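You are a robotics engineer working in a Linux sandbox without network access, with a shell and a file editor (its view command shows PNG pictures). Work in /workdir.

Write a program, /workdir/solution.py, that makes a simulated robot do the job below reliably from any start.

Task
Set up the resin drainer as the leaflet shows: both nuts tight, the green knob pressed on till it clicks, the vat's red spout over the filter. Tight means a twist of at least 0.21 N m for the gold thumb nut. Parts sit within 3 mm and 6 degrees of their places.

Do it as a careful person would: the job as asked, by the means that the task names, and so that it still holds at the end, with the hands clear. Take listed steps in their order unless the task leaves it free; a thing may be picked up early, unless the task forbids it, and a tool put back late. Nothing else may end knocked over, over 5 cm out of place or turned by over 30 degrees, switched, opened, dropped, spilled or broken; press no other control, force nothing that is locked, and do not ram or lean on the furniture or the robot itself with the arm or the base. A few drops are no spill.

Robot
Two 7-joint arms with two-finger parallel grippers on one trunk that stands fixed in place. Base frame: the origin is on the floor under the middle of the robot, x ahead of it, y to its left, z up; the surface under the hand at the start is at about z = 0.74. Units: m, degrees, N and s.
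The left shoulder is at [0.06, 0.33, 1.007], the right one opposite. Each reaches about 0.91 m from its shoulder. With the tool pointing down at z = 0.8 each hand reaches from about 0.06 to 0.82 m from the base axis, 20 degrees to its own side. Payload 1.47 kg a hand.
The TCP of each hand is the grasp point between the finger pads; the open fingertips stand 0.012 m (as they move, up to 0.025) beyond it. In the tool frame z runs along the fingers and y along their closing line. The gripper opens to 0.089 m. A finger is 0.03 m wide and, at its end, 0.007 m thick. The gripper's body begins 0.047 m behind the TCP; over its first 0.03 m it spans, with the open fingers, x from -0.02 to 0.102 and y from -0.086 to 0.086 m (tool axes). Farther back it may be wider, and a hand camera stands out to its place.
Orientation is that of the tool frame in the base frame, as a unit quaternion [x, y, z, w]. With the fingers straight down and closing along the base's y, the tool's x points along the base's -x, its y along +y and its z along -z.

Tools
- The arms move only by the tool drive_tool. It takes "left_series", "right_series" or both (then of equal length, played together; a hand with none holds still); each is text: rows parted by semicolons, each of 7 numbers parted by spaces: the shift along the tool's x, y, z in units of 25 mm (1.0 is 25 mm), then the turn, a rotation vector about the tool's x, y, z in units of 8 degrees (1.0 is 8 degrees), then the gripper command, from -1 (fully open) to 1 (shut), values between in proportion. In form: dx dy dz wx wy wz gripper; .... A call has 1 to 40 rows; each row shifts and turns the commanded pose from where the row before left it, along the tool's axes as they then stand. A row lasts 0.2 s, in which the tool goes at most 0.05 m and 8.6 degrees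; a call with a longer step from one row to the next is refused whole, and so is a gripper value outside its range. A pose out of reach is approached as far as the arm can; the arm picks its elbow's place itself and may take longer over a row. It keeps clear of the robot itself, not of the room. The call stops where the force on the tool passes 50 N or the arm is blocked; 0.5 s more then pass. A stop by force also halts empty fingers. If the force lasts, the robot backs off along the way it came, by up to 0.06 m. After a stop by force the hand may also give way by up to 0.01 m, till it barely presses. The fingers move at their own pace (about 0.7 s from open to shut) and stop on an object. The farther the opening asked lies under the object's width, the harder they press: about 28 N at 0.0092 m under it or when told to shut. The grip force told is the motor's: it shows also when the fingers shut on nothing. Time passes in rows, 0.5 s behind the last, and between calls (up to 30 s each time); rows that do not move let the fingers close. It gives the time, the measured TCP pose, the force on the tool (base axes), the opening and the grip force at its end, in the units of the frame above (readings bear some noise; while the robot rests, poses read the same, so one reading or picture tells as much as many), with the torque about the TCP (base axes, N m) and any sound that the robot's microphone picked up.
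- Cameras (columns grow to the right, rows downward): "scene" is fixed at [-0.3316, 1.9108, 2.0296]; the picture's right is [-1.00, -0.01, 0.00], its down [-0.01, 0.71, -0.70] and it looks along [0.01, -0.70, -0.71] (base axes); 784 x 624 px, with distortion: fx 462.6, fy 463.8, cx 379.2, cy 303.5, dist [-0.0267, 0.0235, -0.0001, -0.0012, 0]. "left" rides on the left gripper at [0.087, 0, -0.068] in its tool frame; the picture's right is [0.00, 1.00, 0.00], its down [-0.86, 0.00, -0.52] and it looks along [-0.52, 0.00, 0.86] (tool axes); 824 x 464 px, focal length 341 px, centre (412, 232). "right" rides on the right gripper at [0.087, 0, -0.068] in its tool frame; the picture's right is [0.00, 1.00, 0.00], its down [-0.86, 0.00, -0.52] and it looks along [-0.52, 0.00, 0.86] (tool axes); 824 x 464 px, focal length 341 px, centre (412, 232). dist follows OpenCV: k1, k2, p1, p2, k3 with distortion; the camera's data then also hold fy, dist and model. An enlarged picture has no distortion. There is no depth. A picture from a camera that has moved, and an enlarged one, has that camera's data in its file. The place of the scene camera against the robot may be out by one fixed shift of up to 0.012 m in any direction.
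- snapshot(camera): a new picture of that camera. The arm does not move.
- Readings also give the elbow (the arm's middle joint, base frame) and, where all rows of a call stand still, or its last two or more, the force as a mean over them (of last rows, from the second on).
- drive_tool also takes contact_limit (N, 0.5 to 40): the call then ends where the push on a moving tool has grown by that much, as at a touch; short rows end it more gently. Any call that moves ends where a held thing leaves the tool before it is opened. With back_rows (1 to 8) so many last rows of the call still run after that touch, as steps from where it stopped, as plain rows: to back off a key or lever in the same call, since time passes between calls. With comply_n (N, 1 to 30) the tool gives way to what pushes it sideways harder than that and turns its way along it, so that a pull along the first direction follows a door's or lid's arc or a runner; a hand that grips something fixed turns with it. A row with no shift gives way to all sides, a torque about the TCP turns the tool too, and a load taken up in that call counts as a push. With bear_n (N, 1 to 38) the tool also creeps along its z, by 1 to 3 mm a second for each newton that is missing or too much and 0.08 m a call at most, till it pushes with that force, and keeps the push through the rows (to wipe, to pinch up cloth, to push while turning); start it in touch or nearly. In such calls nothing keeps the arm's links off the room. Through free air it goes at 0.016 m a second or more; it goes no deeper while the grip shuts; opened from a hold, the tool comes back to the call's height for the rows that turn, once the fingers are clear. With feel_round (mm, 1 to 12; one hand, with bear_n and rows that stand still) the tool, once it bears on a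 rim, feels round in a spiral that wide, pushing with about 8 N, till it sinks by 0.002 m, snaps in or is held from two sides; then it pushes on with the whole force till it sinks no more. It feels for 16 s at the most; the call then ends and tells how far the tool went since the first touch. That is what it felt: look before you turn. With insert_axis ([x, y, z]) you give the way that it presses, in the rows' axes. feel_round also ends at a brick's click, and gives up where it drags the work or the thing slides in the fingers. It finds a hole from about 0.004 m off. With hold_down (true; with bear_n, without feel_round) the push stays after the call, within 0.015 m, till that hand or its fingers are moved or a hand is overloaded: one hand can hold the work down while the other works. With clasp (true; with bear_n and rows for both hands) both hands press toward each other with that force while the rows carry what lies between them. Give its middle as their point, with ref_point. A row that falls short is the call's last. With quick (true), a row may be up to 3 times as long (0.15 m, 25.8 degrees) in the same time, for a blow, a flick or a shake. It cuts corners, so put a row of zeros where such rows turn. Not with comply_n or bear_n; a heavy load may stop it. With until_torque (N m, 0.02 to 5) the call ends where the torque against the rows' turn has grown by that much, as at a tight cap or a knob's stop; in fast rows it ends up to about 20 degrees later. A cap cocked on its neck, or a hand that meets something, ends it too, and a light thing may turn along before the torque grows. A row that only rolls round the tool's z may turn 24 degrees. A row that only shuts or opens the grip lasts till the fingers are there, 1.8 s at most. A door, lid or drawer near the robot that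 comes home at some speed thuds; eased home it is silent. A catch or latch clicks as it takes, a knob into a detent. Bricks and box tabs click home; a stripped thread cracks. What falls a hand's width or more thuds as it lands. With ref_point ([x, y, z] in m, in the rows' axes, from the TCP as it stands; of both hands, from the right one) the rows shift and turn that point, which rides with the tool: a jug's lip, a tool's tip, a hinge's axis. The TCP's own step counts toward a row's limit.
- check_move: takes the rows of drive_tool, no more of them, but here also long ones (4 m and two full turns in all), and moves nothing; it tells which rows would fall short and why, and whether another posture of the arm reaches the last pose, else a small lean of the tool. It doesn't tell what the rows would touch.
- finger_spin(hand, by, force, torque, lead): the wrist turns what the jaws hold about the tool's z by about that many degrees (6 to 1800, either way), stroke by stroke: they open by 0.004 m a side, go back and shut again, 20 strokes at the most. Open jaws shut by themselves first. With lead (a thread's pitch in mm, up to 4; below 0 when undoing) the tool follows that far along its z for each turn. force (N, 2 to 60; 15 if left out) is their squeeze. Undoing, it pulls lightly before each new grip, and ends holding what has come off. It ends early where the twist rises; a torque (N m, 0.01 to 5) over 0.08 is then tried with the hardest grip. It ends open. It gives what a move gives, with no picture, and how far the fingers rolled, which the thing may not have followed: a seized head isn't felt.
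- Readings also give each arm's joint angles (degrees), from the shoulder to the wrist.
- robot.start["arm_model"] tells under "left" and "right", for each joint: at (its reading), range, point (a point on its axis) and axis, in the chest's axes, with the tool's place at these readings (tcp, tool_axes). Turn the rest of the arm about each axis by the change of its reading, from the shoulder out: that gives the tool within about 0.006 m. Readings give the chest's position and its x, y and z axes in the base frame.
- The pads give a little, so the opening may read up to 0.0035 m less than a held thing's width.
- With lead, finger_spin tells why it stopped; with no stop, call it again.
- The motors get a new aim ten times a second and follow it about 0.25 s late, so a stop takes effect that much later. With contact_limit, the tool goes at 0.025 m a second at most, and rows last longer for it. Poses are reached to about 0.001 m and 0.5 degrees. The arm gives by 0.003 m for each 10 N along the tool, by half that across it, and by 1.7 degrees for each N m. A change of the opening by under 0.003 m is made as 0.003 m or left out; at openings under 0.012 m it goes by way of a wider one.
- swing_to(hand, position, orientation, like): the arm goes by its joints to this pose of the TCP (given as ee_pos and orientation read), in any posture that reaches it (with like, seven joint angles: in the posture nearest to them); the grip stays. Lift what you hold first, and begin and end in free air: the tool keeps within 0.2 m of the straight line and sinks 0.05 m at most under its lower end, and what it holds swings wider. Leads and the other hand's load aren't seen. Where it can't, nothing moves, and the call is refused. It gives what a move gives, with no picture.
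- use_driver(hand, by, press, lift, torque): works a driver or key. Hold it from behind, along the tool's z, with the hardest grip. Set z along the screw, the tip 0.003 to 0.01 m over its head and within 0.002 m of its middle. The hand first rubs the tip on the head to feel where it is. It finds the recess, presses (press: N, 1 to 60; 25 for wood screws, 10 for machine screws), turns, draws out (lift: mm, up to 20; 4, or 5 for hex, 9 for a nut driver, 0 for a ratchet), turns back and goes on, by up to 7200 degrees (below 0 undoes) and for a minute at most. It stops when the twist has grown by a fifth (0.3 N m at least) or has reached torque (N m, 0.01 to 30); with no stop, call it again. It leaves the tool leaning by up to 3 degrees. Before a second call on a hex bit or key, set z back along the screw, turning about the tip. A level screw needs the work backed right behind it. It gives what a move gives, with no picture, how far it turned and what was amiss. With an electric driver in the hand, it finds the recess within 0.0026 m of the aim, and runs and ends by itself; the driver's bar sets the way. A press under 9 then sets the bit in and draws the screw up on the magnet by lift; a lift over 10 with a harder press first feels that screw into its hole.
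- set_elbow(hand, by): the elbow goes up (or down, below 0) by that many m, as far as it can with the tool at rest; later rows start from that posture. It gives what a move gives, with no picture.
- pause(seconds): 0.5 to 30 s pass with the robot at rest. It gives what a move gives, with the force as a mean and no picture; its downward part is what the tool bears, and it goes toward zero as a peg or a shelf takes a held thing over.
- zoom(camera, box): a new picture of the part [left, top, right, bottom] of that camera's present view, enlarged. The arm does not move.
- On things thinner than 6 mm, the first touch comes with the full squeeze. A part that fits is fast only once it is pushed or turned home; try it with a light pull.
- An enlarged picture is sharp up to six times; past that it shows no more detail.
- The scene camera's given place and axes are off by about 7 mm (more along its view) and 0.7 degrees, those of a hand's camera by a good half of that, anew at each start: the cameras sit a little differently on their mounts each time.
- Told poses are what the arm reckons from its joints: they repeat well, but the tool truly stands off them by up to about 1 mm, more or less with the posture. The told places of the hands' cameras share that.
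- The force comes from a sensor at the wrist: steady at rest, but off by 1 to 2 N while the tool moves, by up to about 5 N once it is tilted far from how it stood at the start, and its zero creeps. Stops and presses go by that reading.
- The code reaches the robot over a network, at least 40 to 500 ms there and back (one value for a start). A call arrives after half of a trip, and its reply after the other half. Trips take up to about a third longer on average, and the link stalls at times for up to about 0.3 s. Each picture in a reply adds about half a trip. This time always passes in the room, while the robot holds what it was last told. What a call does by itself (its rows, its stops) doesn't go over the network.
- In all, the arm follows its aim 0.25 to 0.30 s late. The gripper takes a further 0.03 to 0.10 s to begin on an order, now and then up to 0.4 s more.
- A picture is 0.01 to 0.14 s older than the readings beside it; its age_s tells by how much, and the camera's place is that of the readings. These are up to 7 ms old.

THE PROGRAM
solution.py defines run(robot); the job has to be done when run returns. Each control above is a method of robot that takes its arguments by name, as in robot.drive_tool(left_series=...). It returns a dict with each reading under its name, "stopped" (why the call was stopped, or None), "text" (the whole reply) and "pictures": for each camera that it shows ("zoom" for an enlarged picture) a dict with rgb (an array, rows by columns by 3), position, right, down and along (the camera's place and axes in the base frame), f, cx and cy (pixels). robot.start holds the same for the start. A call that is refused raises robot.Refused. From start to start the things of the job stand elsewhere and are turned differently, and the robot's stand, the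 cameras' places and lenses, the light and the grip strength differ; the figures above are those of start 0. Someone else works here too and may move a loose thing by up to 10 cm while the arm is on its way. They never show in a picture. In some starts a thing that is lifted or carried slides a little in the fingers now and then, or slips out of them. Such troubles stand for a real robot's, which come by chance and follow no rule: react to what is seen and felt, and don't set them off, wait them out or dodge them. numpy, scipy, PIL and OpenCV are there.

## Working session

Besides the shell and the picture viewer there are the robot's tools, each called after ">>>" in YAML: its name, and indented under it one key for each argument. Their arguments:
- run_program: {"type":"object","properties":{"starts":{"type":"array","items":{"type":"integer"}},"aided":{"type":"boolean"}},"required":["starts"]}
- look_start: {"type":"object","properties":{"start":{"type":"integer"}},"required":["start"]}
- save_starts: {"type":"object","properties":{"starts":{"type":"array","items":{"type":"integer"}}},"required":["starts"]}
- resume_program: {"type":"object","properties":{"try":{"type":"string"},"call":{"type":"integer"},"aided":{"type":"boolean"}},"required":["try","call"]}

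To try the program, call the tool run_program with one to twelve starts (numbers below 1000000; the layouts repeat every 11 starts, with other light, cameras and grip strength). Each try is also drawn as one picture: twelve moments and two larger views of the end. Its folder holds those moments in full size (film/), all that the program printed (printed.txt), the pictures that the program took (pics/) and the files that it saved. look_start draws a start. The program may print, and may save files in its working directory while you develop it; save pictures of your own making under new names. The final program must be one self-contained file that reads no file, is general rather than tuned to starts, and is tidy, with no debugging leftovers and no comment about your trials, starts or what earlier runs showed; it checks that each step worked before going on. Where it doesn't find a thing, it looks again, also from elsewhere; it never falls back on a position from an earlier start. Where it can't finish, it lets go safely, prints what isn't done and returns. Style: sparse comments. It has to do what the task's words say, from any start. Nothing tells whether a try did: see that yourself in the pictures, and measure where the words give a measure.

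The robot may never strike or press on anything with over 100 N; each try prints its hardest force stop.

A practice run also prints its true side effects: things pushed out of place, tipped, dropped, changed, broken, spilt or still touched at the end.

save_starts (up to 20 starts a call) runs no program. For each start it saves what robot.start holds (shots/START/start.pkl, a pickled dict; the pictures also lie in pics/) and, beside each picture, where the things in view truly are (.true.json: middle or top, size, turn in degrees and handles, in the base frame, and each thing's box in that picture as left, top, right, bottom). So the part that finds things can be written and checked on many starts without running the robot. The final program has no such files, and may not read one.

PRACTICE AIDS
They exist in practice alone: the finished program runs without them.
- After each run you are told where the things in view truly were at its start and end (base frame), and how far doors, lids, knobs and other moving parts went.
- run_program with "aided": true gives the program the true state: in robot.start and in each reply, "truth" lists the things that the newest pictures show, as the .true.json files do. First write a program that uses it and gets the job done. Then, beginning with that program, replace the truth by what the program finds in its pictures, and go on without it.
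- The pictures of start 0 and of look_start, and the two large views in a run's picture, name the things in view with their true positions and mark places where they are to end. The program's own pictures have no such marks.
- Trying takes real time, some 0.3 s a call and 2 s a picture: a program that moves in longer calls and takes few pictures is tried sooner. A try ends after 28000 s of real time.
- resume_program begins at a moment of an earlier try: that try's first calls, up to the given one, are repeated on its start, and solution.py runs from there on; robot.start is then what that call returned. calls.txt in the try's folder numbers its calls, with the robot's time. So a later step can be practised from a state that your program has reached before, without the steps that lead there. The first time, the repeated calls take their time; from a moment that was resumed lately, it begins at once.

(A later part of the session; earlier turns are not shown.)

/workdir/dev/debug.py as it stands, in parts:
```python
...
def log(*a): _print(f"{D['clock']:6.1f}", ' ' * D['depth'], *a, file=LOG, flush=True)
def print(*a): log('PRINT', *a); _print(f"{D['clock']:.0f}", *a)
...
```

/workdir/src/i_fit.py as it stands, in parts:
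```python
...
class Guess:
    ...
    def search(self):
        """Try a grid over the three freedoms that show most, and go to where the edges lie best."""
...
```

```bash
cd /workdir && grep -n "vat\|PRINT\|====" /tmp/sim1/log.txt | cut -c1-200 | head -70
```

```text
18:  32.4   < find vat 0.81 [ 0.9  -0.11  0.75] on None  
23:  32.4   < find vat 0.81 [ 0.9  -0.11  0.75] on None  
37:  32.4  > install ==== cap
73:  63.8  > install ==== scraper
108:  91.4  > install ==== bottle
144: 123.4  > install ==== spindle
145: 123.4   > set_aside ==== vat
146: 123.4    > fetch vat r g87(-45) 3.0+0.6=5.1  to [ 0.39 -0.19]
152: 136.6      refit v31 vat True [0.68] 588 tint 1.00 0.00 56 d[-0.3  0.1  0. ] 0.0deg 
155: 139.4      refit v32 vat True [0.65] 584 tint 0.98 0.02 54 d[0.1 0.  0. ] 0.0deg 
157: 141.6      refit v33 vat True [0.66] 547 tint 0.98 0.02 51 d[-0.2 -0.1  0. ] 0.0deg 
161: 145.8     < find vat 0.83 [ 0.91 -0.11  0.75] on None  
162: 145.8  PRINT the fingers did not close properly on the vat; trying again
163: 145.8  > install ==== spindle
197: 180.8  > install ==== funnel
232: 213.0  > install ==== roll
267: 251.4  > install ==== filter
269: 251.4    > set_aside ==== post1
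294: 276.8  > install ==== filter
326: 310.8  > install ==== knob
333: 318.0     refit v69 vat True [0.78] 136 tint 0.93 0.08 13 d[ 0.2 -0.1  0. ] 0.0deg 
374: 357.8  > install ==== post1
406: 388.0  > install ==== post2
439: 424.0  > install ==== cradle
477: 454.2  > install ==== nut1
512: 485.2  > screw ==== nut1
687: 729.6  > install ==== nut2
718: 760.6  > screw ==== nut2
804: 870.6  > install ==== vat
805: 870.6   > set_aside ==== vat
806: 870.6  PRINT the vat can't be taken where it seems to be; trying again
807: 870.6  > search ==== vat
810: 876.6   < find vat 0.00  
812: 879.6   < find vat 0.84 [ 0.9  -0.11  0.75] on None  
813: 879.6  > install ==== vat
814: 879.6   > set_aside ==== vat
815: 879.6  PRINT the vat can't be taken where it seems to be; trying again
816: 879.6  > search ==== vat
818: 882.6   < find vat 0.00  
820: 885.6   < find vat 0.83 [ 0.9  -0.11  0.75] on None  
821: 885.6  > install ==== vat
822: 885.6   > set_aside ==== vat
823: 885.6  PRINT the vat can't be taken where it seems to be; trying again
824: 885.6  > search ==== vat
826: 888.6   < find vat 0.00  
828: 891.6   < find vat 0.84 [ 0.9  -0.11  0.75] on None  
829: 891.6  > install ==== vat
830: 891.6   > set_aside ==== vat
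831: 891.6  PRINT the vat can't be taken where it seems to be; trying again
832: 891.6  > search ==== vat
834: 894.6   < find vat 0.00  
836: 897.6   < find vat 0.83 [ 0.9  -0.11  0.75] on None  
837: 897.6  > install ==== vat
838: 897.6   > set_aside ==== vat
839: 897.6  PRINT the vat can't be taken where it seems to be; trying again
840: 897.6  > search ==== vat
842: 900.6   < find vat 0.00  
844: 903.6   < find vat 0.84 [ 0.9  -0.11  0.75] on None  
845: 903.6  > install ==== vat
846: 903.6   > set_aside ==== vat
847: 903.6  PRINT the vat can't be taken where it seems to be; trying again
848: 903.6  > search ==== vat
850: 906.6   < find vat 0.00  
852: 909.6   < find vat 0.83 [ 0.9  -0.11  0.75] on None  
853: 909.6  > install ==== vat
854: 909.6   > set_aside ==== vat
855: 909.6  PRINT the vat can't be taken where it seems to be; trying again
856: 909.6  > search ==== vat
858: 912.6   < find vat 0.00  
860: 915.6   < find vat 0.83 [ 0.9  -0.11  0.75] on None  
```

>>> run_program:
  starts: [0,4,7,9]
  aided: true

```text
start 0: the program ran to its end; ended at 1528 s after 912 calls; force stops 0; side effects: none; picture: runs/013_start0/film.png
truly, at the start (base frame, m): drainer base middle [0.581, -0.031, 0.761], turned -170.0 degrees; square post middle [0.686, 0.344, 0.837], turned -85.0 degrees; square post middle [0.692, 0.279, 0.837], turned -85.0 degrees; small brown bottle middle [0.667, 0.438, 0.79], turned 94.0 degrees; blue funnel middle [0.833, 0.351, 0.767], turned -92.0 degrees; pink filter middle [0.45, 0.399, 0.759], turned -104.0 degrees; yellow cradle middle [0.48, -0.299, 0.769], turned 39.0 degrees; small black vat middle [0.694, -0.259, 0.754], turned 3.0 degrees; orange scraper middle [0.628, 0.15, 0.808], turned -85.0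 degrees; red bottle top middle [0.914, 0.29, 0.749], turned 10.0 degrees; wooden spindle middle [0.493, 0.109, 0.812], turned 172.0 degrees; short paper roll middle [0.468, 0.274, 0.795], turned -84.0 degrees; gold thumb nut middle [0.704, -0.437, 0.747], turned 164.0 degrees; gold thumb nut middle [0.614, -0.451, 0.747], turned -177.0 degrees; green knob middle [0.803, -0.052, 0.749], turned 52.0 degrees; wooden parts block middle [0.649, 0.25, 0.757], turned -85.0 degrees
truly, at the end (base frame, m): drainer base middle [0.581, -0.031, 0.761], turned -170.0 degrees; square post middle [0.498, -0.087, 0.845], turned -172.0 degrees; square post middle [0.679, -0.054, 0.845], turned -81.0 degrees; small brown bottle middle [0.574, 0.009, 0.804], turned 43.0 degrees; blue funnel middle [0.573, 0.009, 0.863], turned 160.0 degrees; pink filter middle [0.574, 0.009, 0.883], turned -170.0 degrees; yellow cradle middle [0.585, -0.057, 0.945], turned -170.0 degrees; small black vat middle [0.587, -0.063, 0.966], turned -170.0 degrees; orange scraper middle [0.688, 0.029, 0.816], turned -170.0 degrees; red bottle top middle [0.636, 0.035, 0.763], turned 35.0 degrees; wooden spindle middle [0.476, -0.009, 0.825], turned 153.0 degrees; short paper roll middle [0.476, -0.009, 0.825], turned -93.0 degrees; gold thumb nut middle [0.679, -0.054, 0.931], turned 126.0 degrees; gold thumb nut middle [0.498, -0.087, 0.931], turned -159.0 degrees; green knob middle [0.476, -0.009, 0.896], turned 122.0 degrees
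306 the scraper does not go into its place; trying again
319 the scraper met something as it was set down; trying again
326 the scraper met something as it was set down; trying again
333 the scraper met something as it was set down; trying again
681 the knob does not go into its place; trying again
1528 The drainer is set up.

start 4: the program ran to its end; ended at 854 s after 622 calls; force stops 0; side effects: none; picture: runs/013_start4/film.png
truly, at the start (base frame, m): drainer base middle [0.55, 0.09, 0.761], turned -14.0 degrees; square post middle [0.673, 0.455, 0.837], turned -90.0 degrees; square post middle [0.673, 0.39, 0.837], turned -90.0 degrees; small brown bottle middle [0.916, 0.247, 0.79], turned 89.0 degrees; blue funnel middle [0.836, 0.396, 0.767], turned 145.0 degrees; pink filter middle [0.476, 0.292, 0.759], turned -96.0 degrees; yellow cradle middle [0.43, -0.165, 0.769], turned 71.0 degrees; small black vat middle [0.698, -0.252, 0.754], turned -13.0 degrees; orange scraper middle [0.598, 0.267, 0.808], turned -90.0 degrees; red bottle top middle [0.753, 0.488, 0.749], turned 110.0 degrees; wooden spindle middle [0.67, -0.065, 0.812], turned -127.0 degrees; short paper roll middle [0.487, 0.486, 0.795], turned 174.0 degrees; gold thumb nut middle [0.747, -0.44, 0.747], turned 163.0 degrees; gold thumb nut middle [0.68, -0.428, 0.747], turned -151.0 degrees; green knob middle [0.808, 0.24, 0.749], turned 11.0 degrees; wooden parts block middle [0.628, 0.365, 0.757], turned -90.0 degrees
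truly, at the end (base frame, m): drainer base middle [0.55, 0.09, 0.761], turned -14.0 degrees; square post middle [0.649, 0.106, 0.845], turned -107.0 degrees; square post middle [0.471, 0.151, 0.845], turned 164.0 degrees; small brown bottle middle [0.54, 0.051, 0.804], turned -1.0 degrees; blue funnel middle [0.54, 0.05, 0.863], turned 131.0 degrees; pink filter middle [0.541, 0.05, 0.883], turned -95.0 degrees; yellow cradle middle [0.558, 0.115, 0.945], turned -14.0 degrees; small black vat middle [0.559, 0.121, 0.966], turned -14.0 degrees; orange scraper middle [0.426, 0.08, 0.816], turned 165.0 degrees; red bottle top middle [0.469, 0.052, 0.781], turned -90.0 degrees; wooden spindle middle [0.637, 0.027, 0.825], turned -111.0 degrees; short paper roll middle [0.638, 0.027, 0.825], turned 89.0 degrees; gold thumb nut middle [0.649, 0.106, 0.931], turned -177.0 degrees; gold thumb nut middle [0.471, 0.151, 0.931], turned -69.0 degrees; green knob middle [0.637, 0.027, 0.896], turned -33.0 degrees
854 The drainer is set up.

start 7: the program ran to its end; ended at 790 s after 562 calls; force stops 0; side effects: none; picture: runs/013_start7/film.png
truly, at the start (base frame, m): drainer base middle [0.566, -0.056, 0.761], turned -28.0 degrees; square post middle [0.561, 0.359, 0.837], turned -88.0 degrees; square post middle [0.564, 0.294, 0.837], turned -88.0 degrees; small brown bottle middle [0.843, 0.414, 0.79], turned 58.0 degrees; blue funnel middle [0.39, 0.286, 0.759], turned 34.0 degrees; pink filter middle [0.676, 0.449, 0.759], turned -72.0 degrees; yellow cradle middle [0.426, -0.337, 0.769], turned -158.0 degrees; small black vat middle [0.7, -0.292, 0.754], turned -12.0 degrees; orange scraper middle [0.494, 0.168, 0.808], turned -88.0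 degrees; red bottle top middle [0.682, 0.368, 0.749], turned -71.0 degrees; wooden spindle middle [0.927, 0.329, 0.812], turned 158.0 degrees; short paper roll middle [0.734, 0.18, 0.795], turned 133.0 degrees; gold thumb nut middle [0.597, -0.549, 0.747], turned 103.0 degrees; gold thumb nut middle [0.676, -0.471, 0.747], turned -102.0 degrees; green knob middle [0.813, -0.024, 0.749], turned 116.0 degrees
truly, at the end (base frame, m): drainer base middle [0.566, -0.056, 0.761], turned -28.0 degrees; square post middle [0.666, -0.064, 0.846], turned -30.0 degrees; square post middle [0.504, 0.023, 0.845], turned -120.0 degrees; small brown bottle middle [0.547, -0.091, 0.804], turned -14.0 degrees; blue funnel middle [0.547, -0.09, 0.863], turned -13.0 degrees; pink filter middle [0.547, -0.091, 0.883], turned -160.0 degrees; yellow cradle middle [0.578, -0.033, 0.945], turned -28.0 degrees; small black vat middle [0.58, -0.027, 0.966], turned -28.0 degrees; orange scraper middle [0.444, -0.035, 0.816], turned -28.0 degrees; red bottle top middle [0.481, -0.074, 0.763], turned -114.0 degrees; wooden spindle middle [0.635, -0.138, 0.825], turned 117.0 degrees; short paper roll middle [0.635, -0.138, 0.825], turned 89.0 degrees; gold thumb nut middle [0.666, -0.064, 0.931], turned 158.0 degrees; gold thumb nut middle [0.504, 0.023, 0.931], turned -24.0 degrees; green knob middle [0.635, -0.138, 0.896], turned 102.0 degrees
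171 the scraper does not sit right; trying again
790 The drainer is set up.

start 9: the program ran to its end; ended at 826 s after 527 calls; force stops 0; side effects: none; picture: runs/013_start9/film.png
truly, at the start (base frame, m): drainer base middle [0.467, -0.081, 0.761], turned -15.0 degrees; square post middle [0.69, 0.281, 0.837], turned -81.0 degrees; square post middle [0.699, 0.217, 0.837], turned -81.0 degrees; small brown bottle middle [0.693, -0.062, 0.79], turned -166.0 degrees; blue funnel middle [0.728, 0.358, 0.767], turned -107.0 degrees; pink filter middle [0.478, 0.262, 0.759], turned -49.0 degrees; yellow cradle middle [0.427, -0.365, 0.769], turned -148.0 degrees; small black vat middle [0.702, -0.391, 0.754], turned -14.0 degrees; orange scraper middle [0.644, 0.084, 0.808], turned -81.0 degrees; red bottle top middle [0.495, 0.132, 0.749], turned 94.0 degrees; wooden spindle middle [0.769, -0.007, 0.812], turned -22.0 degrees; short paper roll middle [0.831, 0.334, 0.795], turned -174.0 degrees; gold thumb nut middle [0.651, -0.245, 0.747], turned -28.0 degrees; gold thumb nut middle [0.589, -0.616, 0.747], turned 64.0 degrees; green knob middle [0.818, 0.101, 0.749], turned 89.0 degrees; wooden parts block middle [0.659, 0.185, 0.757], turned -81.0 degrees
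truly, at the end (base frame, m): drainer base middle [0.467, -0.081, 0.761], turned -15.0 degrees; square post middle [0.389, -0.018, 0.846], turned -107.0 degrees; square post middle [0.567, -0.066, 0.846], turned -107.0 degrees; small brown bottle middle [0.458, -0.119, 0.804], turned -90.0 degrees; blue funnel middle [0.458, -0.12, 0.863], turned -106.0 degrees; pink filter middle [0.457, -0.12, 0.883], turned -48.0 degrees; yellow cradle middle [0.473, -0.056, 0.945], turned -15.0 degrees; small black vat middle [0.475, -0.05, 0.966], turned -15.0 degrees; orange scraper middle [0.344, -0.089, 0.816], turned 165.0 degrees; red bottle top middle [0.388, -0.118, 0.763], turned 65.0 degrees; wooden spindle middle [0.553, -0.146, 0.825], turned -24.0 degrees; short paper roll middle [0.554, -0.145, 0.825], turned 106.0 degrees; gold thumb nut middle [0.389, -0.018, 0.931], turned -23.0 degrees; gold thumb nut middle [0.567, -0.067, 0.931], turned 101.0 degrees; green knob middle [0.553, -0.146, 0.896], turned 46.0 degrees
181 the funnel is not where it was; trying again
826 The drainer is set up.
```

View /workdir/runs/013_start4/film.png

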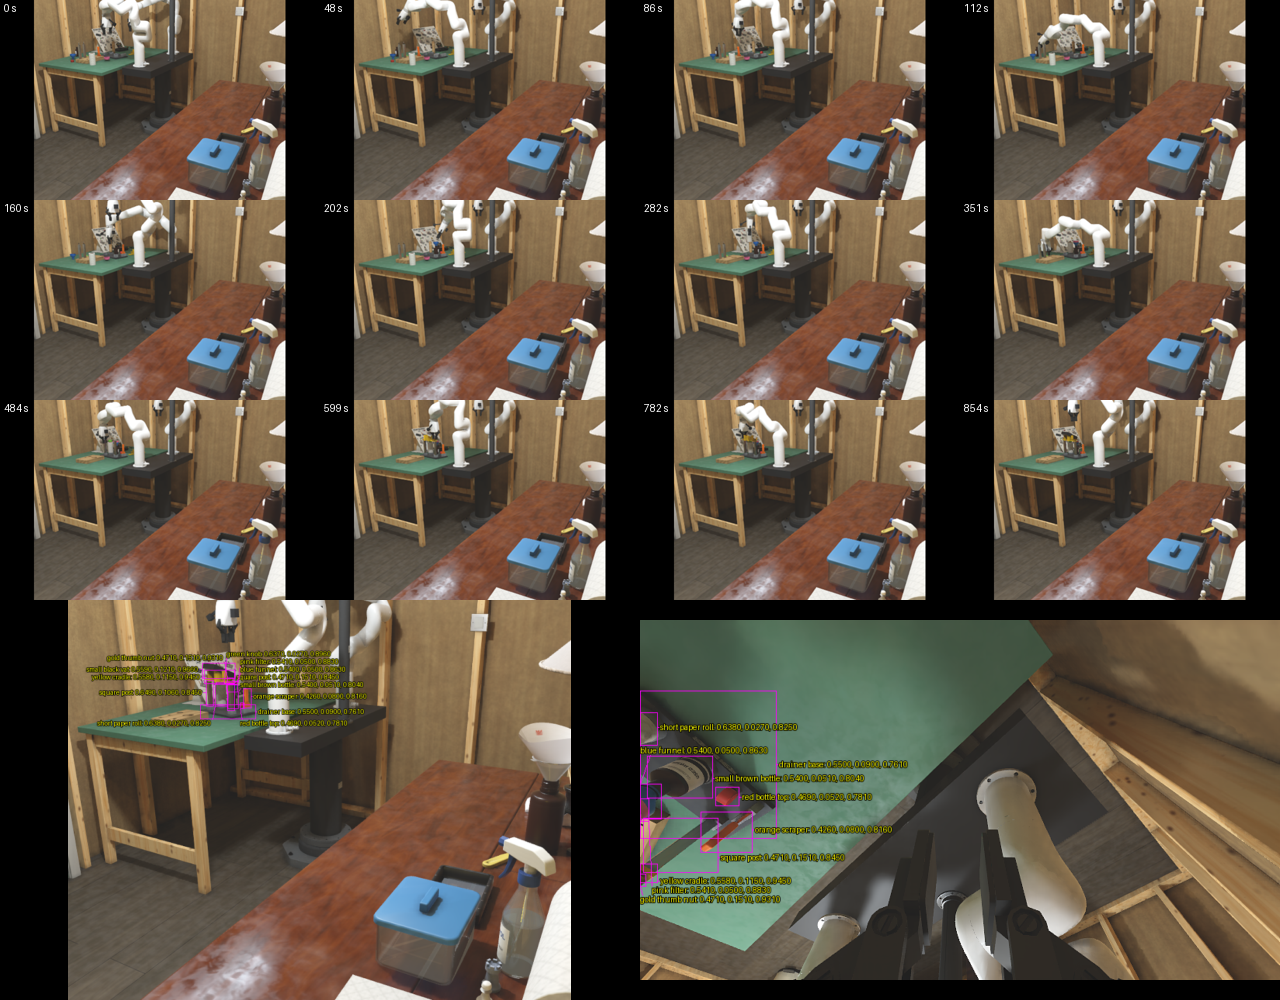

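```bash
cd /workdir; sed -n 1,90p runs/013_start4/log.txt | cut -c1-210; tail -1 runs/013_start*/log.txt
```

```text
   0.0  > survey 
   1.7   #1 swing l   p [ 440.6  360.5 1099.8] F [0.1, -0.4, 0.2] M [0.06, 0.0, -0.01] w 88.7 0.0 q [102, -50, -65, 96, -37, 118, -144]  
   2.5   #2 drive l 1  p [ 440.5  360.3 1099.8] F [0.0, -0.4, 0.2] M [0.06, -0.01, -0.01] w 88.7 0.0 q   
   4.2   #4 swing r   p [ 400.  -250.5 1100.2] F [-0.3, 0.3, 0.0] M [-0.06, -0.04, 0.02] w 88.7 0.1 q [78, -23, -53, 106, -11, 102, -152]  
   5.0   #5 drive r 1  p [ 399.9 -250.1 1100.2] F [-0.2, 0.5, -0.1] M [-0.08, -0.02, 0.02] w 88.7 0.0 q   
  10.8   #7 swing r   p [ 599.7 -379.6 1099.9] F [-0.3, 0.4, -0.5] M [-0.07, -0.05, 0.01] w 88.7 0.0 q [24, 14, -22, 82, -20, 86, 94]  
  13.2   #9 swing r   p [ 739.6 -169.7 1110. ] F [0.6, -0.4, 0.1] M [0.08, 0.06, 0.01] w 88.7 0.0 q [8, 20, 9, 82, -17, 46, 24]  
  15.3   #11 swing r   p [ 359.7 -329.9 1120.3] F [0.1, 0.0, 0.4] M [0.01, 0.02, -0.01] w 88.7 0.1 q [2, -33, -1, 122, -1, 91, 31]  
  17.4   #13 swing l   p [ 440.9  213.  1238.4] F [-0.4, 0.3, 0.5] M [-0.05, -0.05, 0.0] w 88.7 0.0 q [56, -17, -31, 88, -5, 99, -113]  
  19.1   #14 swing l   p [ 600.4  100.2 1100.5] F [0.2, 0.3, 1.3] M [0.03, 0.02, 0.0] w 88.7 0.1 q [15, 16, -1, 80, 25, 79, -80]  
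  21.8   #16 swing l   p [ 769.6  300.  1100.2] F [-0.9, 0.4, -0.2] M [-0.06, -0.13, -0.03] w 88.7 0.1 q [4, 20, -2, 86, -2, 36, 4]  
  21.8   < find leaflet 0.67 [ 0.86 -0.23  0.87] on None  
  21.8   < find cradle 0.80 [ 0.43 -0.17  0.77] on None T[-0.2 -0.7  0.1] tilt 0.0/0 yaw -1.2 
  21.8   < find base 0.87 [0.55 0.09 0.76] on None T[ 2.4 -0.3  0. ] tilt 0.0/0 yaw -0.0 [2s]
  21.8   < find block 0.94 [0.63 0.36 0.76] on None T[ 0.8 -0.   0. ] tilt 0.0/0 yaw 0.4 
  21.8   < find vat 0.64 [ 0.69 -0.25  0.75] on None T[-3.5 -0.2 -0.4] tilt 0.0/0 yaw 0.3 
  21.8   < find leaflet 0.84 [ 0.86 -0.23  0.87] on None  [2s]
  21.8   < find cradle 1.07 [ 0.43 -0.16  0.77] on None T[0.1 0.6 0.1] tilt 0.0/0 yaw -0.6 
  21.8   < find base 1.05 [0.55 0.09 0.76] on None T[0.1 0.4 0. ] tilt 0.0/0 yaw -0.4 
  21.8   < find block 1.17 [0.63 0.36 0.76] on None T[0.7 0.3 0. ] tilt 0.0/0 yaw -0.2 
  21.8   < find vat 1.00 [ 0.7  -0.25  0.75] on None T[-0.2 -0.1 -0.4] tilt 0.0/0 yaw -0.0 
  21.8   < find post1 1.05 [0.67 0.46 0.84] on block T[ 0.7 -0.4  0.5] tilt 0.6/0 yaw 0.7 
  21.8   < find post2 1.10 [0.67 0.39 0.84] on block T[ 0.1 -0.1  0.5] tilt 0.2/0 yaw 1.0 
  21.8   < find scraper 1.11 [0.6  0.27 0.81] on block T[ 0.4  0.5 -0.1] tilt 2.3/2 yaw -0.2 
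  21.8   < find funnel 0.96 [0.84 0.4  0.77] on None T[ 1.  -0.   0.6] tilt 0.0/0 
  21.8   < find knob 1.06 [0.81 0.24 0.75] on None T[ 0.  -0.1  0.5] tilt 0.0/0 
  21.8   < find cap 1.05 [0.75 0.49 0.76] on None T[-5.4  1.5  7.5] tilt 90.0/0 
  21.8   < find filter 1.05 [0.48 0.29 0.76] on None T[0.3 0.4 0.1] tilt 0.0/0 
  21.8   < find spindle 1.09 [ 0.67 -0.06  0.81] on None T[ 0.1  0.8 -0.5] tilt 0.0/0 
  21.8   < find roll 1.19 [0.49 0.49 0.8 ] on None T[ 1.1 -0.1  0. ] tilt 0.0/0 
  21.8   < find bottle 0.93 [0.92 0.25 0.79] on None T[ 1.  -0.3  0. ] tilt 0.0/0 
  21.8   < find nut1 1.01 [ 0.75 -0.44  0.75] on None T[ 0.2 -0.1  0.1] tilt 0.0/0 
  21.8   < find nut2 1.05 [ 0.68 -0.43  0.75] on None T[ 0.2 -0.7  0.1] tilt 0.0/0 
  21.8  < survey ([], [[-0.2, -0.4, -2.0, 0.2, -0.0, 0.4], [0.8, -0.1, -3.6, -0.3, 0.1, 0.1]], array([ 0.21, -0.55]), array([1.01, 0.89])) [23s]
  21.8  > install ==== cap
  21.8   > fetch cap l g13(45) 5.1+0.9=6.0  to [0.47 0.05]
  47.7    #18 swing r   p [ 270.6 -399.5 1160.2] F [0.2, -0.4, 0.1] M [0.06, 0.03, -0.01] w 88.7 0.1 q [2, -46, -10, 121, -7, 104, 31]  
  48.9    #19 drive l 1  p [ 769.9  300.1 1099.9] F [-0.6, 0.8, -0.2] M [-0.11, -0.09, -0.08] w 48.7 0.0 q   
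  51.1    #20 swing l   p [ 743.9  465.2 1005. ] F [-0.7, 0.0, -1.2] M [0.09, -0.08, -0.06] w 48.7 0.1 q [24, 62, -62, 46, 13, 82, 72]  
  52.2    #21 swing l   p [748.3 458.5 847.3] F [-0.8, -0.2, -1.8] M [0.18, -0.1, -0.07] w 48.7 0.1 q [30, 76, -64, 57, 17, 68, 86]  
  52.2     refit v10 cap False [0.29] 78 tint 0.95 0.05 43 d[0. 0. 0.] 0.0deg T[-5.4  1.5  7.5] tilt 90.0/0
  52.2     refit v10 block True [0.99] 78 tint 0.99 0.00 6 d[-0.3 -0.2  0. ] 0.1deg T[0.5 0.1 0. ] tilt 0.0/0 yaw -0.2
  52.2     refit v10 post1 True [0.92] 213 tint 0.00 0.00 0 d[-0.4  0.4 -0. ] 0.8deg T[ 0.2 -0.2  0.5] tilt 0.8/0 yaw -0.2
  55.1    #23 drive l 10 {'contact_limit': 6} p [747.5 463.6 801.8] F [-0.9, 0.1, -1.2] M [0.12, -0.09, -0.09] w 48.7 0.0 q   
  55.1     refit v11 cap False [0.27] 100 tint 0.93 0.02 41 d[0. 0. 0.] 0.0deg T[-5.4  1.5  7.5] tilt 90.0/0
  57.3    #25 drive l 7 {'contact_limit': 6} p [748.7 468.8 772.4] F [-0.8, -0.2, -1.3] M [0.14, -0.08, -0.07] w 48.7 0.1 q   
  57.3     refit v12 cap True [0.38] 94 tint 0.97 0.02 42 d[5.3 2.4 0. ] 3.4deg T[-0.2  3.9  7.5] tilt 90.0/0
  58.6    #27 drive l 2 {'contact_limit': 6} p [755.2 470.7 770.2] F [-1.0, 0.0, -1.6] M [0.15, -0.09, -0.09] w 48.7 0.2 q   
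  59.6    #28 drive l 1  p [755.2 471.1 772. ] F [-1.2, -0.2, -1.3] M [0.14, -0.12, -0.12] w 32.8 28.2 q   
  59.6     held v13 cap [0.37, 0.22] 58 d[0.4 0.  0.1] 0.2deg T[0.5 4.2 6.7] tilt 89.8/0
  61.8    #30 drive l 7  p [754.9 471.7 821.7] F [-1.2, -0.1, -1.6] M [0.16, -0.1, -0.11] w 32.8 27.7 q   
  61.8   > insert ==
  63.3    #31 swing l   p [ 753.6  400.4 1170.5] F [-0.3, 0.7, -1.1] M [0.08, -0.09, -0.07] w 32.8 28.0 q [29, 55, -67, 36, 5, 83, 76]  
  66.0    #32 swing l   p [ 614.6  369.6 1112.2] F [-1.3, 0.2, -1.2] M [0.11, -0.16, -0.14] w 32.8 28.2 q [39, 9, -26, 97, -49, 76, -4]  
  68.7    #33 swing l   p [456.3  51.6 811.6] F [-1.1, 0.5, -0.1] M [-0.06, -0.11, -0.05] w 32.8 27.3 q [35, 11, 6, 139, -102, 29, -44]  
  68.7     held v14 cap [0.26, 0.34] 58 d[-1.  -0.  -0.1] 0.1deg T[-6.  -0.3 -4. ] tilt 0.3/90
  68.7     refit v14 base True [0.85] 514 tint 1.00 0.00 6 d[1.8 0.4 0. ] 0.1deg T[1.9 0.8 0. ] tilt 0.0/0 yaw -0.3
  68.7     refit v14 cradle True [0.94] 34 tint 0.00 0.00 0 d[ 2.1 -0.8  0. ] 0.1deg T[ 2.1 -0.2  0.1] tilt 0.0/0 yaw -0.5
  70.3    #35 drive l 3 {'contact_limit': 5} p [459.   53.1 797.2] F [-0.9, 0.8, 0.5] M [-0.11, -0.09, -0.09] w 32.8 27.3 q   
  70.3     held v15 cap [0.73, 0.08] 74 d[ 1.6 -0.1  6.2] 2.2deg T[-2.7  0.  -9.6] tilt 1.9/90
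  70.3     refit v15 base True [0.9] 220 tint 1.00 0.00 1 d[-0.  -0.3  0. ] 0.0deg T[1.8 0.5 0. ] tilt 0.0/0 yaw -0.2
  71.5    #37 drive l 2  p [454.   51.7 809.7] F [-0.9, 0.7, -0.4] M [-0.09, -0.13, -0.08] w 32.8 28.5 q   
  72.6    #38 drive l 2 {'contact_limit': 5} p [454.4  52.  801.8] F [-1.0, 0.6, -0.1] M [-0.08, -0.11, -0.06] w 32.8 28.0 q   
  72.6     held v16 cap [0.72, 0.08] 137 d[-1.3 -0.2  9.3] 0.5deg T[  6.    0.4 -15.9] tilt 0.7/91
  72.6     refit v16 base True [0.73] 223 tint 0.99 0.00 4 d[0.3 0.2 0. ] 0.0deg T[2.1 0.7 0. ] tilt 0.0/0 yaw -0.2
  73.8    #40 drive l 2  p [446.3  52.6 814.3] F [-0.2, 0.8, -0.2] M [-0.09, -0.03, -0.08] w 32.8 27.9 q   
  74.9    #41 drive l 2 {'contact_limit': 5} p [446.3  52.7 807.8] F [-1.0, 0.5, -0.2] M [-0.07, -0.13, -0.04] w 32.8 28.3 q   
  74.9     held v17 cap [0.61, 0.07] 172 d[ 4.6 -0.2  5. ] 0.6deg T[  5.9  -0.1 -22.2] tilt 0.8/92
  74.9     refit v17 base True [0.7] 248 tint 1.00 0.00 5 d[ 0.2 -0.1  0. ] 0.0deg T[2.3 0.6 0. ] tilt 0.0/0 yaw -0.2
  76.0    #43 drive l 1  p [447.1  51.7 812.6] F [-0.8, 1.1, 0.1] M [-0.12, -0.07, -0.12] w 32.8 27.7 q   
  77.8    #44 drive l 6 {'contact_limit': 5} p [446.7  51.8 804.7] F [-0.6, 0.6, -0.1] M [-0.07, -0.07, -0.05] w 32.8 27.6 q   
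  79.7    #45 drive l 5 {'contact_limit': 5} p [446.1  52.4 796.8] F [-1.1, 0.6, 0.4] M [-0.09, -0.09, -0.06] w 32.8 27.7 q  STOP stopped in row 5 (left hand): the force on the tool changed by as much as was as
  79.7    < lower height -3.7 off [-0.4  0.6] 
  79.7    > release ==
  80.7     #46 drive l 1  p [446.1  52.4 796.7] F [-0.9, 0.9, -0.3] M [-0.11, -0.12, -0.09] w 42.9 0.0 q   
  82.5     #47 drive l 6  p [402.7  51.3 837.5] F [-1.0, 0.5, 0.0] M [-0.07, -0.11, -0.05] w 42.9 0.0 q   
  82.5     refit v18 base True [0.82] 637 tint 0.97 0.00 13 d[ 0.5  0.2 -0. ] 0.1deg T[ 2.8  0.8 -0. ] tilt 0.0/0 yaw -0.3
  82.5     refit v18 cap None [] 637 tint 0.00 0.00 5 d[0. 0. 0.] 0.0deg T[  5.6   1.4 -21.6] tilt 0.3/90
  82.5    < confirm cap seat d[-0.4  0.5 -3.7] 165.1deg 
  82.5  > install ==== scraper
  82.5   > fetch scraper l g0(0) 0.5+0.5=1.0  to [0.43 0.08]
  83.9    #49 drive l 1  p [402.3  50.9 837.6] F [-0.9, 0.5, -0.1] M [-0.06, -0.11, -0.05] w 28.1 0.0 q   
  86.5    #50 swing l   p [ 580.4  263.3 1004.7] F [-0.4, -0.5, -0.1] M [0.06, -0.06, -0.01] w 28.1 0.0 q [8, 9, 1, 100, -5, 71, -2]  
  87.7    #51 swing l   p [597.6 272.2 924.5] F [-0.2, 0.2, -0.2] M [-0.04, -0.03, 0.02] w 28.1 0.1 q [6, 15, 0, 105, 3, 60, 3]  
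  87.7     refit v19 scraper True [0.98] 104 tint 1.00 0.00 6 d[ 0.4 -0.4  0. ] 0.4deg T[ 0.4  0.  -0. ] tilt 2.6/2 yaw -0.3
  87.7     refit v19 base True [0.81] 628 tint 0.97 0.03 69 d[-2.8 -1.   0. ] 0.1deg T[ 0.  -0.2 -0. ] tilt 0.0/0 yaw -0.4
  87.7     refit v19 block True [1.0] 421 tint 0.94 0.00 48 d[-0.3 -0.8  0. ] 0.2deg T[ 0.2 -0.6  0. ] tilt 0.0/0 yaw -0.0
  87.7     refit v19 post1 True [0.94] 68 tint 1.00 0.00 1 d[0.6 0.  0. ] 0.9deg T[ 0.2 -0.8  0.5] tilt 0.2/0 yaw 0.8
  87.7     refit v19 post2 True [0.96] 221 tint 0.99 0.01 28 d[ 0.6  0.8 -0. ] 0.5deg T[ 0.1 -0.2  0.5] tilt 0.2/0 yaw 1.4
  90.4    #53 drive l 9 {'contact_limit': 6} p [597.9 269.4 883.6] F [-0.1, 0.0, 0.5] M [0.0, -0.03, 0.01] w 28.1 0.0 q   tail: option used in invalid context -- 1
```

```bash
cd /workdir && cat > dev/lg.py <<'E'
import sys,re
# brief view of a log: lg.py FILE [from to] ; -a all lines
a=[x for x in sys.argv[1:] if x[0]!='-']; full='-a' in sys.argv
lo,hi=(float(a[1]),float(a[2])) if len(a)>2 else (0,1e9)
f=a[0] if a[0].endswith('txt') else f'/workdir/runs/{a[0].replace("_","_start")}/log.txt'
for l in open(f):
    l=l.rstrip()
    try: t=float(l[:6])
    except: print(l); continue
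    if not lo<=t<=hi: continue
    l=re.sub(r' +',' ',l); l=re.sub(r'STOP stopped in row (\d+) \(\w+ hand\): (the force on the tool changed|the torque).*?(HEARD|$)',r'STOP\1 \3',l); l=l.replace("{'contact_limit': ",'{').replace(' tilt 0.0/0','').replace(', ',' ').replace(' q ',' ')
    if '-m' not in sys.argv: l=re.sub(r' M \[.*?\]','',l)
    if full: print(l[:190]); continue
    show=any(k in l for k in ('PRINT','< lower','< confirm','< tighten','HEARD','> fetch','< wrench','> search','real '))
    m=re.search(r'(refit|held) v\d+ (\w+) (\w+ )?\[([\d. ]*)\]',l)
    if m:
        s=[float(x) for x in m[4].split()]
        T=re.search(r'T\[(.*?)\]',l); T=max(abs(float(x)) for x in T[1].split()) if T else 0
        if m[1]=='refit' and (m[3]!='True ' or s[0]<0.5): show=True
        if m[1]=='held':
            d=max(abs(float(x)) for x in re.search(r' d\[(.*?)\]',l)[1].split())
            show=d>1.5
        if T>3.2 and '-t' in sys.argv: show=True
    if show: print(l[:170])
E
python3 dev/lg.py 013_4 83 2000; for s in 0 4 7 9; do tail -n1 runs/013_start$s/log.txt; done
```

```text
 105.8 < lower height 0.4 off [ 0.4 -0.6]
 108.7 < confirm scraper seat d[-0. -2.2 3.1] 179.2deg
 108.7 > fetch bottle l g6(-45) 2.8+0.7=3.5 to [0.54 0.05]
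 133.7 < lower height -0.8 off [-0.2 -0.5]
 136.6 < confirm bottle seat d[-0.1 -0.8 -1. ] 75.4deg
 136.6 > fetch spindle r g0(0) 0.6+0.3=0.8 to [0.64 0.03]
 166.9 < lower height 0.1 off [-0. -0.2]
 169.5 < confirm spindle seat d[ 0.2 -0.3 -0.5] 30.1deg
 169.5 > fetch funnel l g4(-30) 2.0+0.5=2.5 to [0.54 0.05]
 198.9 < lower height -0.3 off [ 0.3 -0.8]
 201.5 < confirm funnel seat d[ 0.5 -0.4 0.2] 0.3deg
 201.5 > fetch roll l g0(0) 0.4+0.4=0.8 to [0.64 0.03]
 219.5 held v54 roll [0.96 0.03] 159 d[-7. -0.9 19.6] 1.0deg T[ -4.9 -5.9 -19.9] tilt 0.8/1
 227.5 < lower height 96.0 off [-0.1 0.2]
 228.9 < lower height 95.3 off [0.4 0.5]
 238.4 < lower height 95.5 off [ 1. -0.8]
 239.8 < lower height 95.1 off [ 1.1 -0.4]
 249.1 < lower height 95.1 off [-0.7 0.1]
 250.6 < lower height 94.9 off [0.2 0.2]
 259.8 < lower height 95.2 off [0.5 1.1]
 261.2 < lower height 94.7 off [1.1 0.9]
 270.9 < lower height 94.9 off [0.7 0.3]
 272.3 < lower height 94.5 off [1.3 0.3]
 281.7 < lower height 94.6 off [ 1.3 -0. ]
 283.2 < lower height 94.3 off [ 0.6 -0.2]
 292.6 < lower height 94.5 off [-0.1 -0.4]
 294.0 < lower height 94.3 off [ 0.4 -0.4]
 303.6 < lower height 93.8 off [ 0.6 -0.5]
 310.6 < lower height -9.0 off [0.1 0.4]
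 313.5 < confirm roll seat d[ 0.3 1.1 -0. ] 75.0deg
 313.5 > fetch filter l g0(0) 0.4+0.8=1.2 to [0.54 0.05]
 338.7 < lower height -0.5 off [ 0.3 -0.3]
 341.5 < confirm filter seat d[ 0.3 -0.1 0.5] 15.2deg
 341.5 > fetch knob l g1(15) 1.1+1.0=2.1 to [0.64 0.03]
 365.3 < lower height 11.7 off [0.1 0.2]
 370.9 < lower height 12.2 off [ 0.9 -0.3]
 376.5 < lower height 12.6 off [0.7 0.4]
 382.2 < lower height 12.4 off [ 0.2 -0.1]
 389.5 < lower height 3.2 off [ 0.4 -0.2]
 391.4 < lower height 2.8 off [ 0.5 -0.1]
 397.5 < lower height 12.4 off [0.3 0.5]
 403.3 < lower height 12.5 off [ 0.7 -0.4]
 408.9 < lower height 12.3 off [ 1. -0.5]
 416.1 < lower height 2.5 off [0.3 0.5]
 419.0 < confirm knob seat d[-0.7 0.1 1. ] 30.0deg
 427.7 #327 drive l 22 {16} p [639.3 26.3 929.4] F [0.1 0.0 0.1] w 0.0 21.9 STOP13 HEARD snap
 429.1 < confirm knob seat d[-0.4 0.2 -1.8] 30.3deg
 429.1 > fetch post1 l g0(0) 0.3+0.6=0.9 to [0.47 0.15]
 452.9 < lower height 0.3 off [ 0.7 -0.6]
 455.5 < confirm post1 seat d[-1.6 0.3 -2.9] 179.8deg
 455.5 > fetch post2 l g0(0) 0.9+0.3=1.2 to [0.65 0.1 ]
 484.1 < lower height -0.2 off [ 0.2 -0.3]
 486.9 < confirm post2 seat d[-0.5 -0.3 -1.1] 90.2deg
 486.9 > fetch cradle l g0(0) 0.4+0.9=1.2 to [0.56 0.13]
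 512.1 < lower height 21.3 off [ 0.5 -0.5]
 518.5 < lower height 20.3 off [ 0.2 -0.6]
 532.4 < lower height 0.4 off [ 0.4 -0.5]
 535.0 < confirm cradle seat d[1. 0.3 0.3] 0.2deg
 535.0 > fetch nut1 r g0(0) 0.6+0.4=1.0 to [0.47 0.15]
 560.8 < lower height 6.2 off [0.6 0.4]
 567.8 < lower height 0.6 off [0.1 1.4]
 570.8 < confirm nut1 seat d[-1.4 -0.7 7.5] 104.1deg
 570.8 < wrench ('left' 0 np.float64(270.0)) [2s]
 670.2 < tighten (0.0 0.0)
 682.3 < tighten (np.float64(-19.718283212230205) np.float64(0.2993434041806988))
 685.2 > fetch nut2 r g2(-15) 1.1+0.4=1.6 to [0.65 0.11]
 715.1 < lower height 0.4 off [ 0.7 -0.1]
 717.8 < confirm nut2 seat d[-0.5 -1.4 7.7] 43.8deg
 717.8 < wrench ('left' 0 np.float64(300.0))
 815.9 < tighten (np.float64(-7.333766295932435) np.float64(0.45022464126463724))
 818.6 > fetch vat r g3(0) 1.4+0.4=1.7 to [0.56 0.13]
 847.0 < lower height 0.1 off [-0.1 -0.6]
 851.2 < confirm vat seat d[-0.6 0.3 0.7] 0.7deg
 853.8 PRINT The drainer is set up.
 853.8 real 1346 cpu 57 calls 622 pics 178
1527.5  real 2406 cpu 70 calls 912 pics 242
 853.8  real 1346 cpu 57 calls 622 pics 178
 789.8  real 1238 cpu 52 calls 562 pics 158
 826.2  real 1294 cpu 56 calls 527 pics 149
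```

```bash
cd /workdir && python3 dev/lg.py 013_0 | cut -c1-130
```

```text
 25.9 > fetch cap l g7(-55) 13.7+0.5=14.2 ['funnel' 'post2'] to [0.64 0.04]
 25.9 > fetch funnel l g4(-30) 1.8+0.6=3.1 to [0.35 0.16]
 62.3 refit v12 funnel False [0.91] 406 tint 0.14 0.02 56 d[0. 0. 0.] 0.0deg T[0.2 0.6 0.6]
 76.7 < lower height 0.4 off [0.3 0.1]
 80.1 > fetch cap l g6(-45) 9.0+0.8=9.7 ['post2'] to [0.64 0.04]
 80.1 > fetch post2 l g2(-15) 0.9+0.5=2.8 to [0.31 0.32]
 87.3 refit v16 post2 True [0.48] 116 tint 1.00 0.00 6 d[0.7 1.9 0. ] 1.2deg T[-3.4 1. 0.4] tilt 2.3/0 yaw 0.5
 105.1 < lower height -0.0 off [-0.2 0.2]
 108.6 > fetch cap l g14(-45) 5.2+0.7=5.9 to [0.64 0.04]
 138.2 < lower height -0.0 off [ 0.2 -1. ]
 141.3 < confirm cap seat d[ 0.1 -0.5 1.5] 165.0deg
 141.3 > fetch scraper l g0(0) 0.4+0.7=1.2 to [0.69 0.03]
 163.0 held v34 scraper [0.7 0.0] 364 d[ 3.4 0.1 -4.1] 1.2deg T[-0.7 5.4 3.3] tilt 1.4/2 yaw -0.2
 176.0 < lower height 6.5 off [-0.6 1.7]
 178.2 < lower height 6.4 off [-0.4 1.4]
 180.5 held v37 scraper [0.62 0.0] 96 d[-0.8 -0.3 2.7] 0.9deg T[0.1 3.9 2.6] tilt 0.5/2 yaw -0.6
 190.2 < lower height 3.4 off [-0.4 0.6]
 192.2 < lower height 3.4 off [-0.3 0.6]
 204.1 < lower height 3.6 off [-0.4 0.5]
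 206.0 < lower height 3.6 off [-0.4 0.7]
 218.9 < lower height 3.5 off [0.4 0.2]
 220.9 < lower height 3.5 off [0.2 0.1]
 234.0 < lower height 3.6 off [-0. -0.3]
 236.0 < lower height 3.5 off [ 0.3 -0.2]
 247.9 < lower height 3.8 off [-0.6 2.4]
 249.9 < lower height 3.7 off [-0.6 2.2]
 261.6 < lower height 3.7 off [-0.6 -0.1]
 263.5 < lower height 3.8 off [-0.6 -0.1]
 271.7 < lower height 32.0 off [-1. -0.7]
 275.4 held v52 scraper [0.7 0.0] 351 d[ 1.3 0.2 -2.1] 0.6deg T[-0.6 5.6 5.3] tilt 0.2/2 yaw -0.0
 288.7 < lower height 6.0 off [0.6 0.1]
 290.8 < lower height 6.0 off [0.4 0.2]
 304.7 < lower height 34.0 off [ 0.2 -1.1]
 306.0 PRINT the scraper does not go into its place; trying again
 316.9 < lower height 6.4 off [-0.2 -0.1]
 318.9 PRINT the scraper met something as it was set down; trying again
 320.0 held v60 scraper [0.62 0.0] 93 d[-2.6 -0.5 3. ] 0.7deg T[2.7 0.9 2. ] tilt 2.7/4 yaw -0.7
 324.3 < lower height 28.9 off [ 0.3 -0.2]
 325.8 PRINT the scraper met something as it was set down; trying again
 331.4 < lower height 27.7 off [-0.4 0.8]
 332.9 PRINT the scraper met something as it was set down; trying again
 342.1 < lower height 2.8 off [ 0.7 -0.1]
 345.2 > fetch scraper l g2(-15) 0.8+0.6=1.3 to [0.69 0.03]
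 373.0 < lower height -0.0 off [0.3 0.4]
 376.6 < confirm scraper seat d[-1.8 -1.5 2.6] 2.3deg
 376.6 > fetch bottle l g0(0) 0.3+0.3=0.7 to [0.57 0.01]
 400.1 held v76 bottle [0.93 0.63] 192 d[ 1.6 -0.4 4.3] 1.5deg T[ 0.5 -0.9 -4.6] tilt 1.2/0
 409.3 < lower height -3.5 off [ 0.5 -0.3]
 412.4 < confirm bottle seat d[ 0.4 -0.4 0.3] 119.9deg
 412.4 > fetch spindle l g0(0) 0.2+0.2=0.5 to [ 0.48 -0.01]
 418.2 refit v79 roll False [1.0] 61 tint 0.02 0.00 9 d[0. 0. 0.] 0.0deg T[0.4 1.4 0. ]
 439.0 < lower height 13.8 off [-0. -0.]
 446.7 < lower height 13.7 off [-0.1 0. ]
 454.2 < lower height 15.4 off [ 0.7 -0.3]
 464.5 < lower height -0.4 off [ 0.8 -0.3]
 467.8 < confirm spindle seat d[-0.8 0.4 -0.4] 150.0deg
 467.8 > fetch funnel r g0(0) 0.5+0.3=0.8 to [0.57 0.01]
 503.4 < lower height -0.1 off [-0.3 0.6]
 506.5 < confirm funnel seat d[-2.3 0.5 -0.5] 59.8deg
 506.5 > fetch roll l g0(0) 0.4+0.3=0.7 to [ 0.47 -0.01]
 519.4 refit v101 roll False [0.85] 419 tint 0.01 0.00 33 d[0. 0. 0.] 0.0deg T[-0.3 1. 0. ]
 541.9 < lower height -0.8 off [-0.2 0.2]
 545.0 < confirm roll seat d[0.8 1.2 0.5] 165.1deg
 545.0 > fetch filter l g0(0) 0.4+0.9=1.2 to [0.57 0.01]
 574.1 < lower height 0.3 off [ 0.1 -0.4]
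 577.5 < confirm filter seat d[-0.1 0.3 0.3] 105.1deg
 577.5 > fetch knob r g3(30) 1.9+0.4=2.3 to [ 0.48 -0.01]
 593.8 held v116 knob [0.7 0.0] 130 d[ 2.8 -0.6 -3.7] 0.5deg T[-0.9 -0.6 1.3] tilt 0.7/0
 606.0 < lower height 12.4 off [0.7 0.1]
 613.1 < lower height 12.5 off [1.2 0.5]
 620.3 < lower height 12.3 off [ 0.4 -0.3]
 627.4 < lower height 12.2 off [0.6 0.2]
 634.4 < lower height 12.3 off [ 0. -0.]
 643.8 < lower height 2.9 off [ 0.5 -0.4]
 645.8 < lower height 3.0 off [1.1 0.4]
 653.3 < lower height 12.6 off [0.2 0.1]
 660.7 < lower height 12.7 off [0.7 0.6]
 668.0 < lower height 12.6 off [0.7 0.1]
 677.2 < lower height 3.2 off [ 0.8 -0.3]
 679.1 < lower height 3.2 off [ 0.9 -0.3]
 681.0 PRINT the knob does not go into its place; trying again
 689.4 < lower height 1.8 off [-0.2 -0.3]
 692.8 > fetch knob r g0(0) 0.3+0.2=0.6 to [ 0.48 -0.01]
 720.3 < lower height 0.5 off [0.7 0.5]
 723.5 < confirm knob seat d[-0.7 -0.1 -1.2] 119.7deg
 736.5 #481 drive r 21 {26} p [479.5 -4.9 930.1] F [-0.9 -0.7 0.8] w 0.0 16.0 STOP13 HEARD snap
 738.2 < confirm knob seat d[-1.2 -0.2 -2.6] 119.7deg
 738.2 > fetch post1 l g1(15) 0.8+0.7=1.5 to [ 0.68 -0.05]
 772.0 < lower height -0.3 off [-0.1 0.9]
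 775.1 < confirm post1 seat d[ 0.2 -0.3 -0.5] 89.9deg
 775.1 > fetch post2 l g0(0) 0.3+0.4=0.7 to [ 0.5 -0.09]
 796.6 held v160 post2 [0.0 0.0] 237 d[2.1 0. 0.1] 1.8deg T[ 0.8 0.8 -0.3] tilt 1.9/2 yaw -0.1
 811.8 < lower height -0.2 off [-0.4 0.1]
 815.1 < confirm post2 seat d[-1. -0.5 -0.1] 1.2deg
 815.1 > fetch cradle r g0(0) 0.5+0.9=1.4 to [ 0.59 -0.07]
 854.8 < lower height 19.2 off [2.2 1.2]
 869.9 < lower height 20.6 off [1. 0.2]
 885.1 < lower height 21.7 off [0.6 0.4]
 901.6 < lower height 17.8 off [2.6 1.5]
 906.0 < lower height 5.1 off [3.6 1.2]
 908.1 refit v184 base True [0.43] 79 tint 0.94 0.00 16 d[0.9 0.1 0. ] 0.3deg T[ 1.4 1.3 -0. ] yaw 0.5
 910.2 held v185 cradle [0.52 0.24] 595 d[ 0.2 -0.2 -5.9] 0.8deg T[ 0.3 1.6 -2.3] tilt 1.1/5 yaw 0.5
 913.3 held v186 cradle [0.58 0.11] 572 d[-0.5 -0.4 -1.7] 3.4deg T[0.4 0.9 0.1] tilt 3.6/5 yaw -0.1
 918.7 < lower height 17.2 off [1.5 1.5]
 923.0 < lower height 7.5 off [4.4 1.6]
 925.0 held v187 cradle [0.58 0.12] 561 d[ 0.1 -0.7 -4. ] 3.0deg T[ 0.9 1.2 -0.3] tilt 3.3/4 yaw -0.7
 934.3 < lower height -0.3 off [1.1 0.4]
 937.4 < confirm cradle seat d[ 0.7 -0.9 0.2] 0.3deg
 937.4 > fetch nut1 r g2(-15) 0.9+0.3=1.2 to [ 0.68 -0.05]
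 971.0 < lower height -0.0 off [1.3 0.4]
 975.4 < confirm nut1 seat d[ 0.2 -0.3 6.5] 139.9deg
 975.4 < wrench ('right' -15 np.float64(172.5))
1001.7 < tighten (np.float64(-29.128216300516357) np.float64(0.05409748599941086))
1026.1 < tighten (np.float64(-23.728071256450306) np.float64(0.04015160811232653))
1052.3 < tighten (np.float64(-30.689695546266833) np.float64(0.04958257682360043))
1079.7 < tighten (np.float64(-35.478403801736576) np.float64(0.06310948666313838))
1105.0 < tighten (np.float64(-31.69247783723901) np.float64(0.10564485583235303))
1133.0 < tighten (np.float64(-44.58621295962) np.float64(0.07374486007350911))
1157.8 < tighten (np.float64(-26.460280793143156) np.float64(0.04974764777903999))
1185.6 < tighten (np.float64(-35.22195328704281) np.float64(0.05220367032207229))
1207.0 < tighten (np.float64(-15.816197252976622) np.float64(0.051004212942487054))
1233.1 < tighten (np.float64(-34.271406040876386) np.float64(0.091563025336903))
1258.5 < tighten (np.float64(-36.93190074961825) np.float64(0.06017947090789033))
1285.0 < tighten (np.float64(-27.718912305924874) np.float64(0.052388778160853494))
1307.5 < tighten (np.float64(-19.45757924628566) np.float64(0.3612897536344753))
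1310.7 > fetch nut2 r g0(0) 0.3+0.3=0.6 to [ 0.5 -0.09]
1334.8 < lower height 5.6 off [0.3 0.4]
1342.4 < lower height 5.9 off [0.3 0.1]
1350.0 < lower height 6.1 off [-0.3 -0.1]
1358.8 < lower height 0.7 off [-0. 0.2]
1362.2 < confirm nut2 seat d[0.2 1.3 7. ] 160.2deg
1362.2 < wrench ('left' 0 np.float64(300.0))
1478.1 < tighten (np.float64(-7.367121759121687) np.float64(0.3606603983618197))
1481.3 > fetch vat r g3(0) 1.1+1.0=2.0 to [ 0.59 -0.07]
1507.8 held v240 vat [0.0 0.0] 427 d[-1.9 -0.3 -0.7] 0.3deg T[ 1.1 0.4 -0.3] tilt 24.5/25 yaw -0.1
1517.5 < lower height 0.4 off [0.1 1.3]
1522.4 < confirm vat seat d[0.7 0.3 0.1] 0.3deg
1527.5 PRINT The drainer is set up.
1527.5 real 2406 cpu 70 calls 912 pics 242
```

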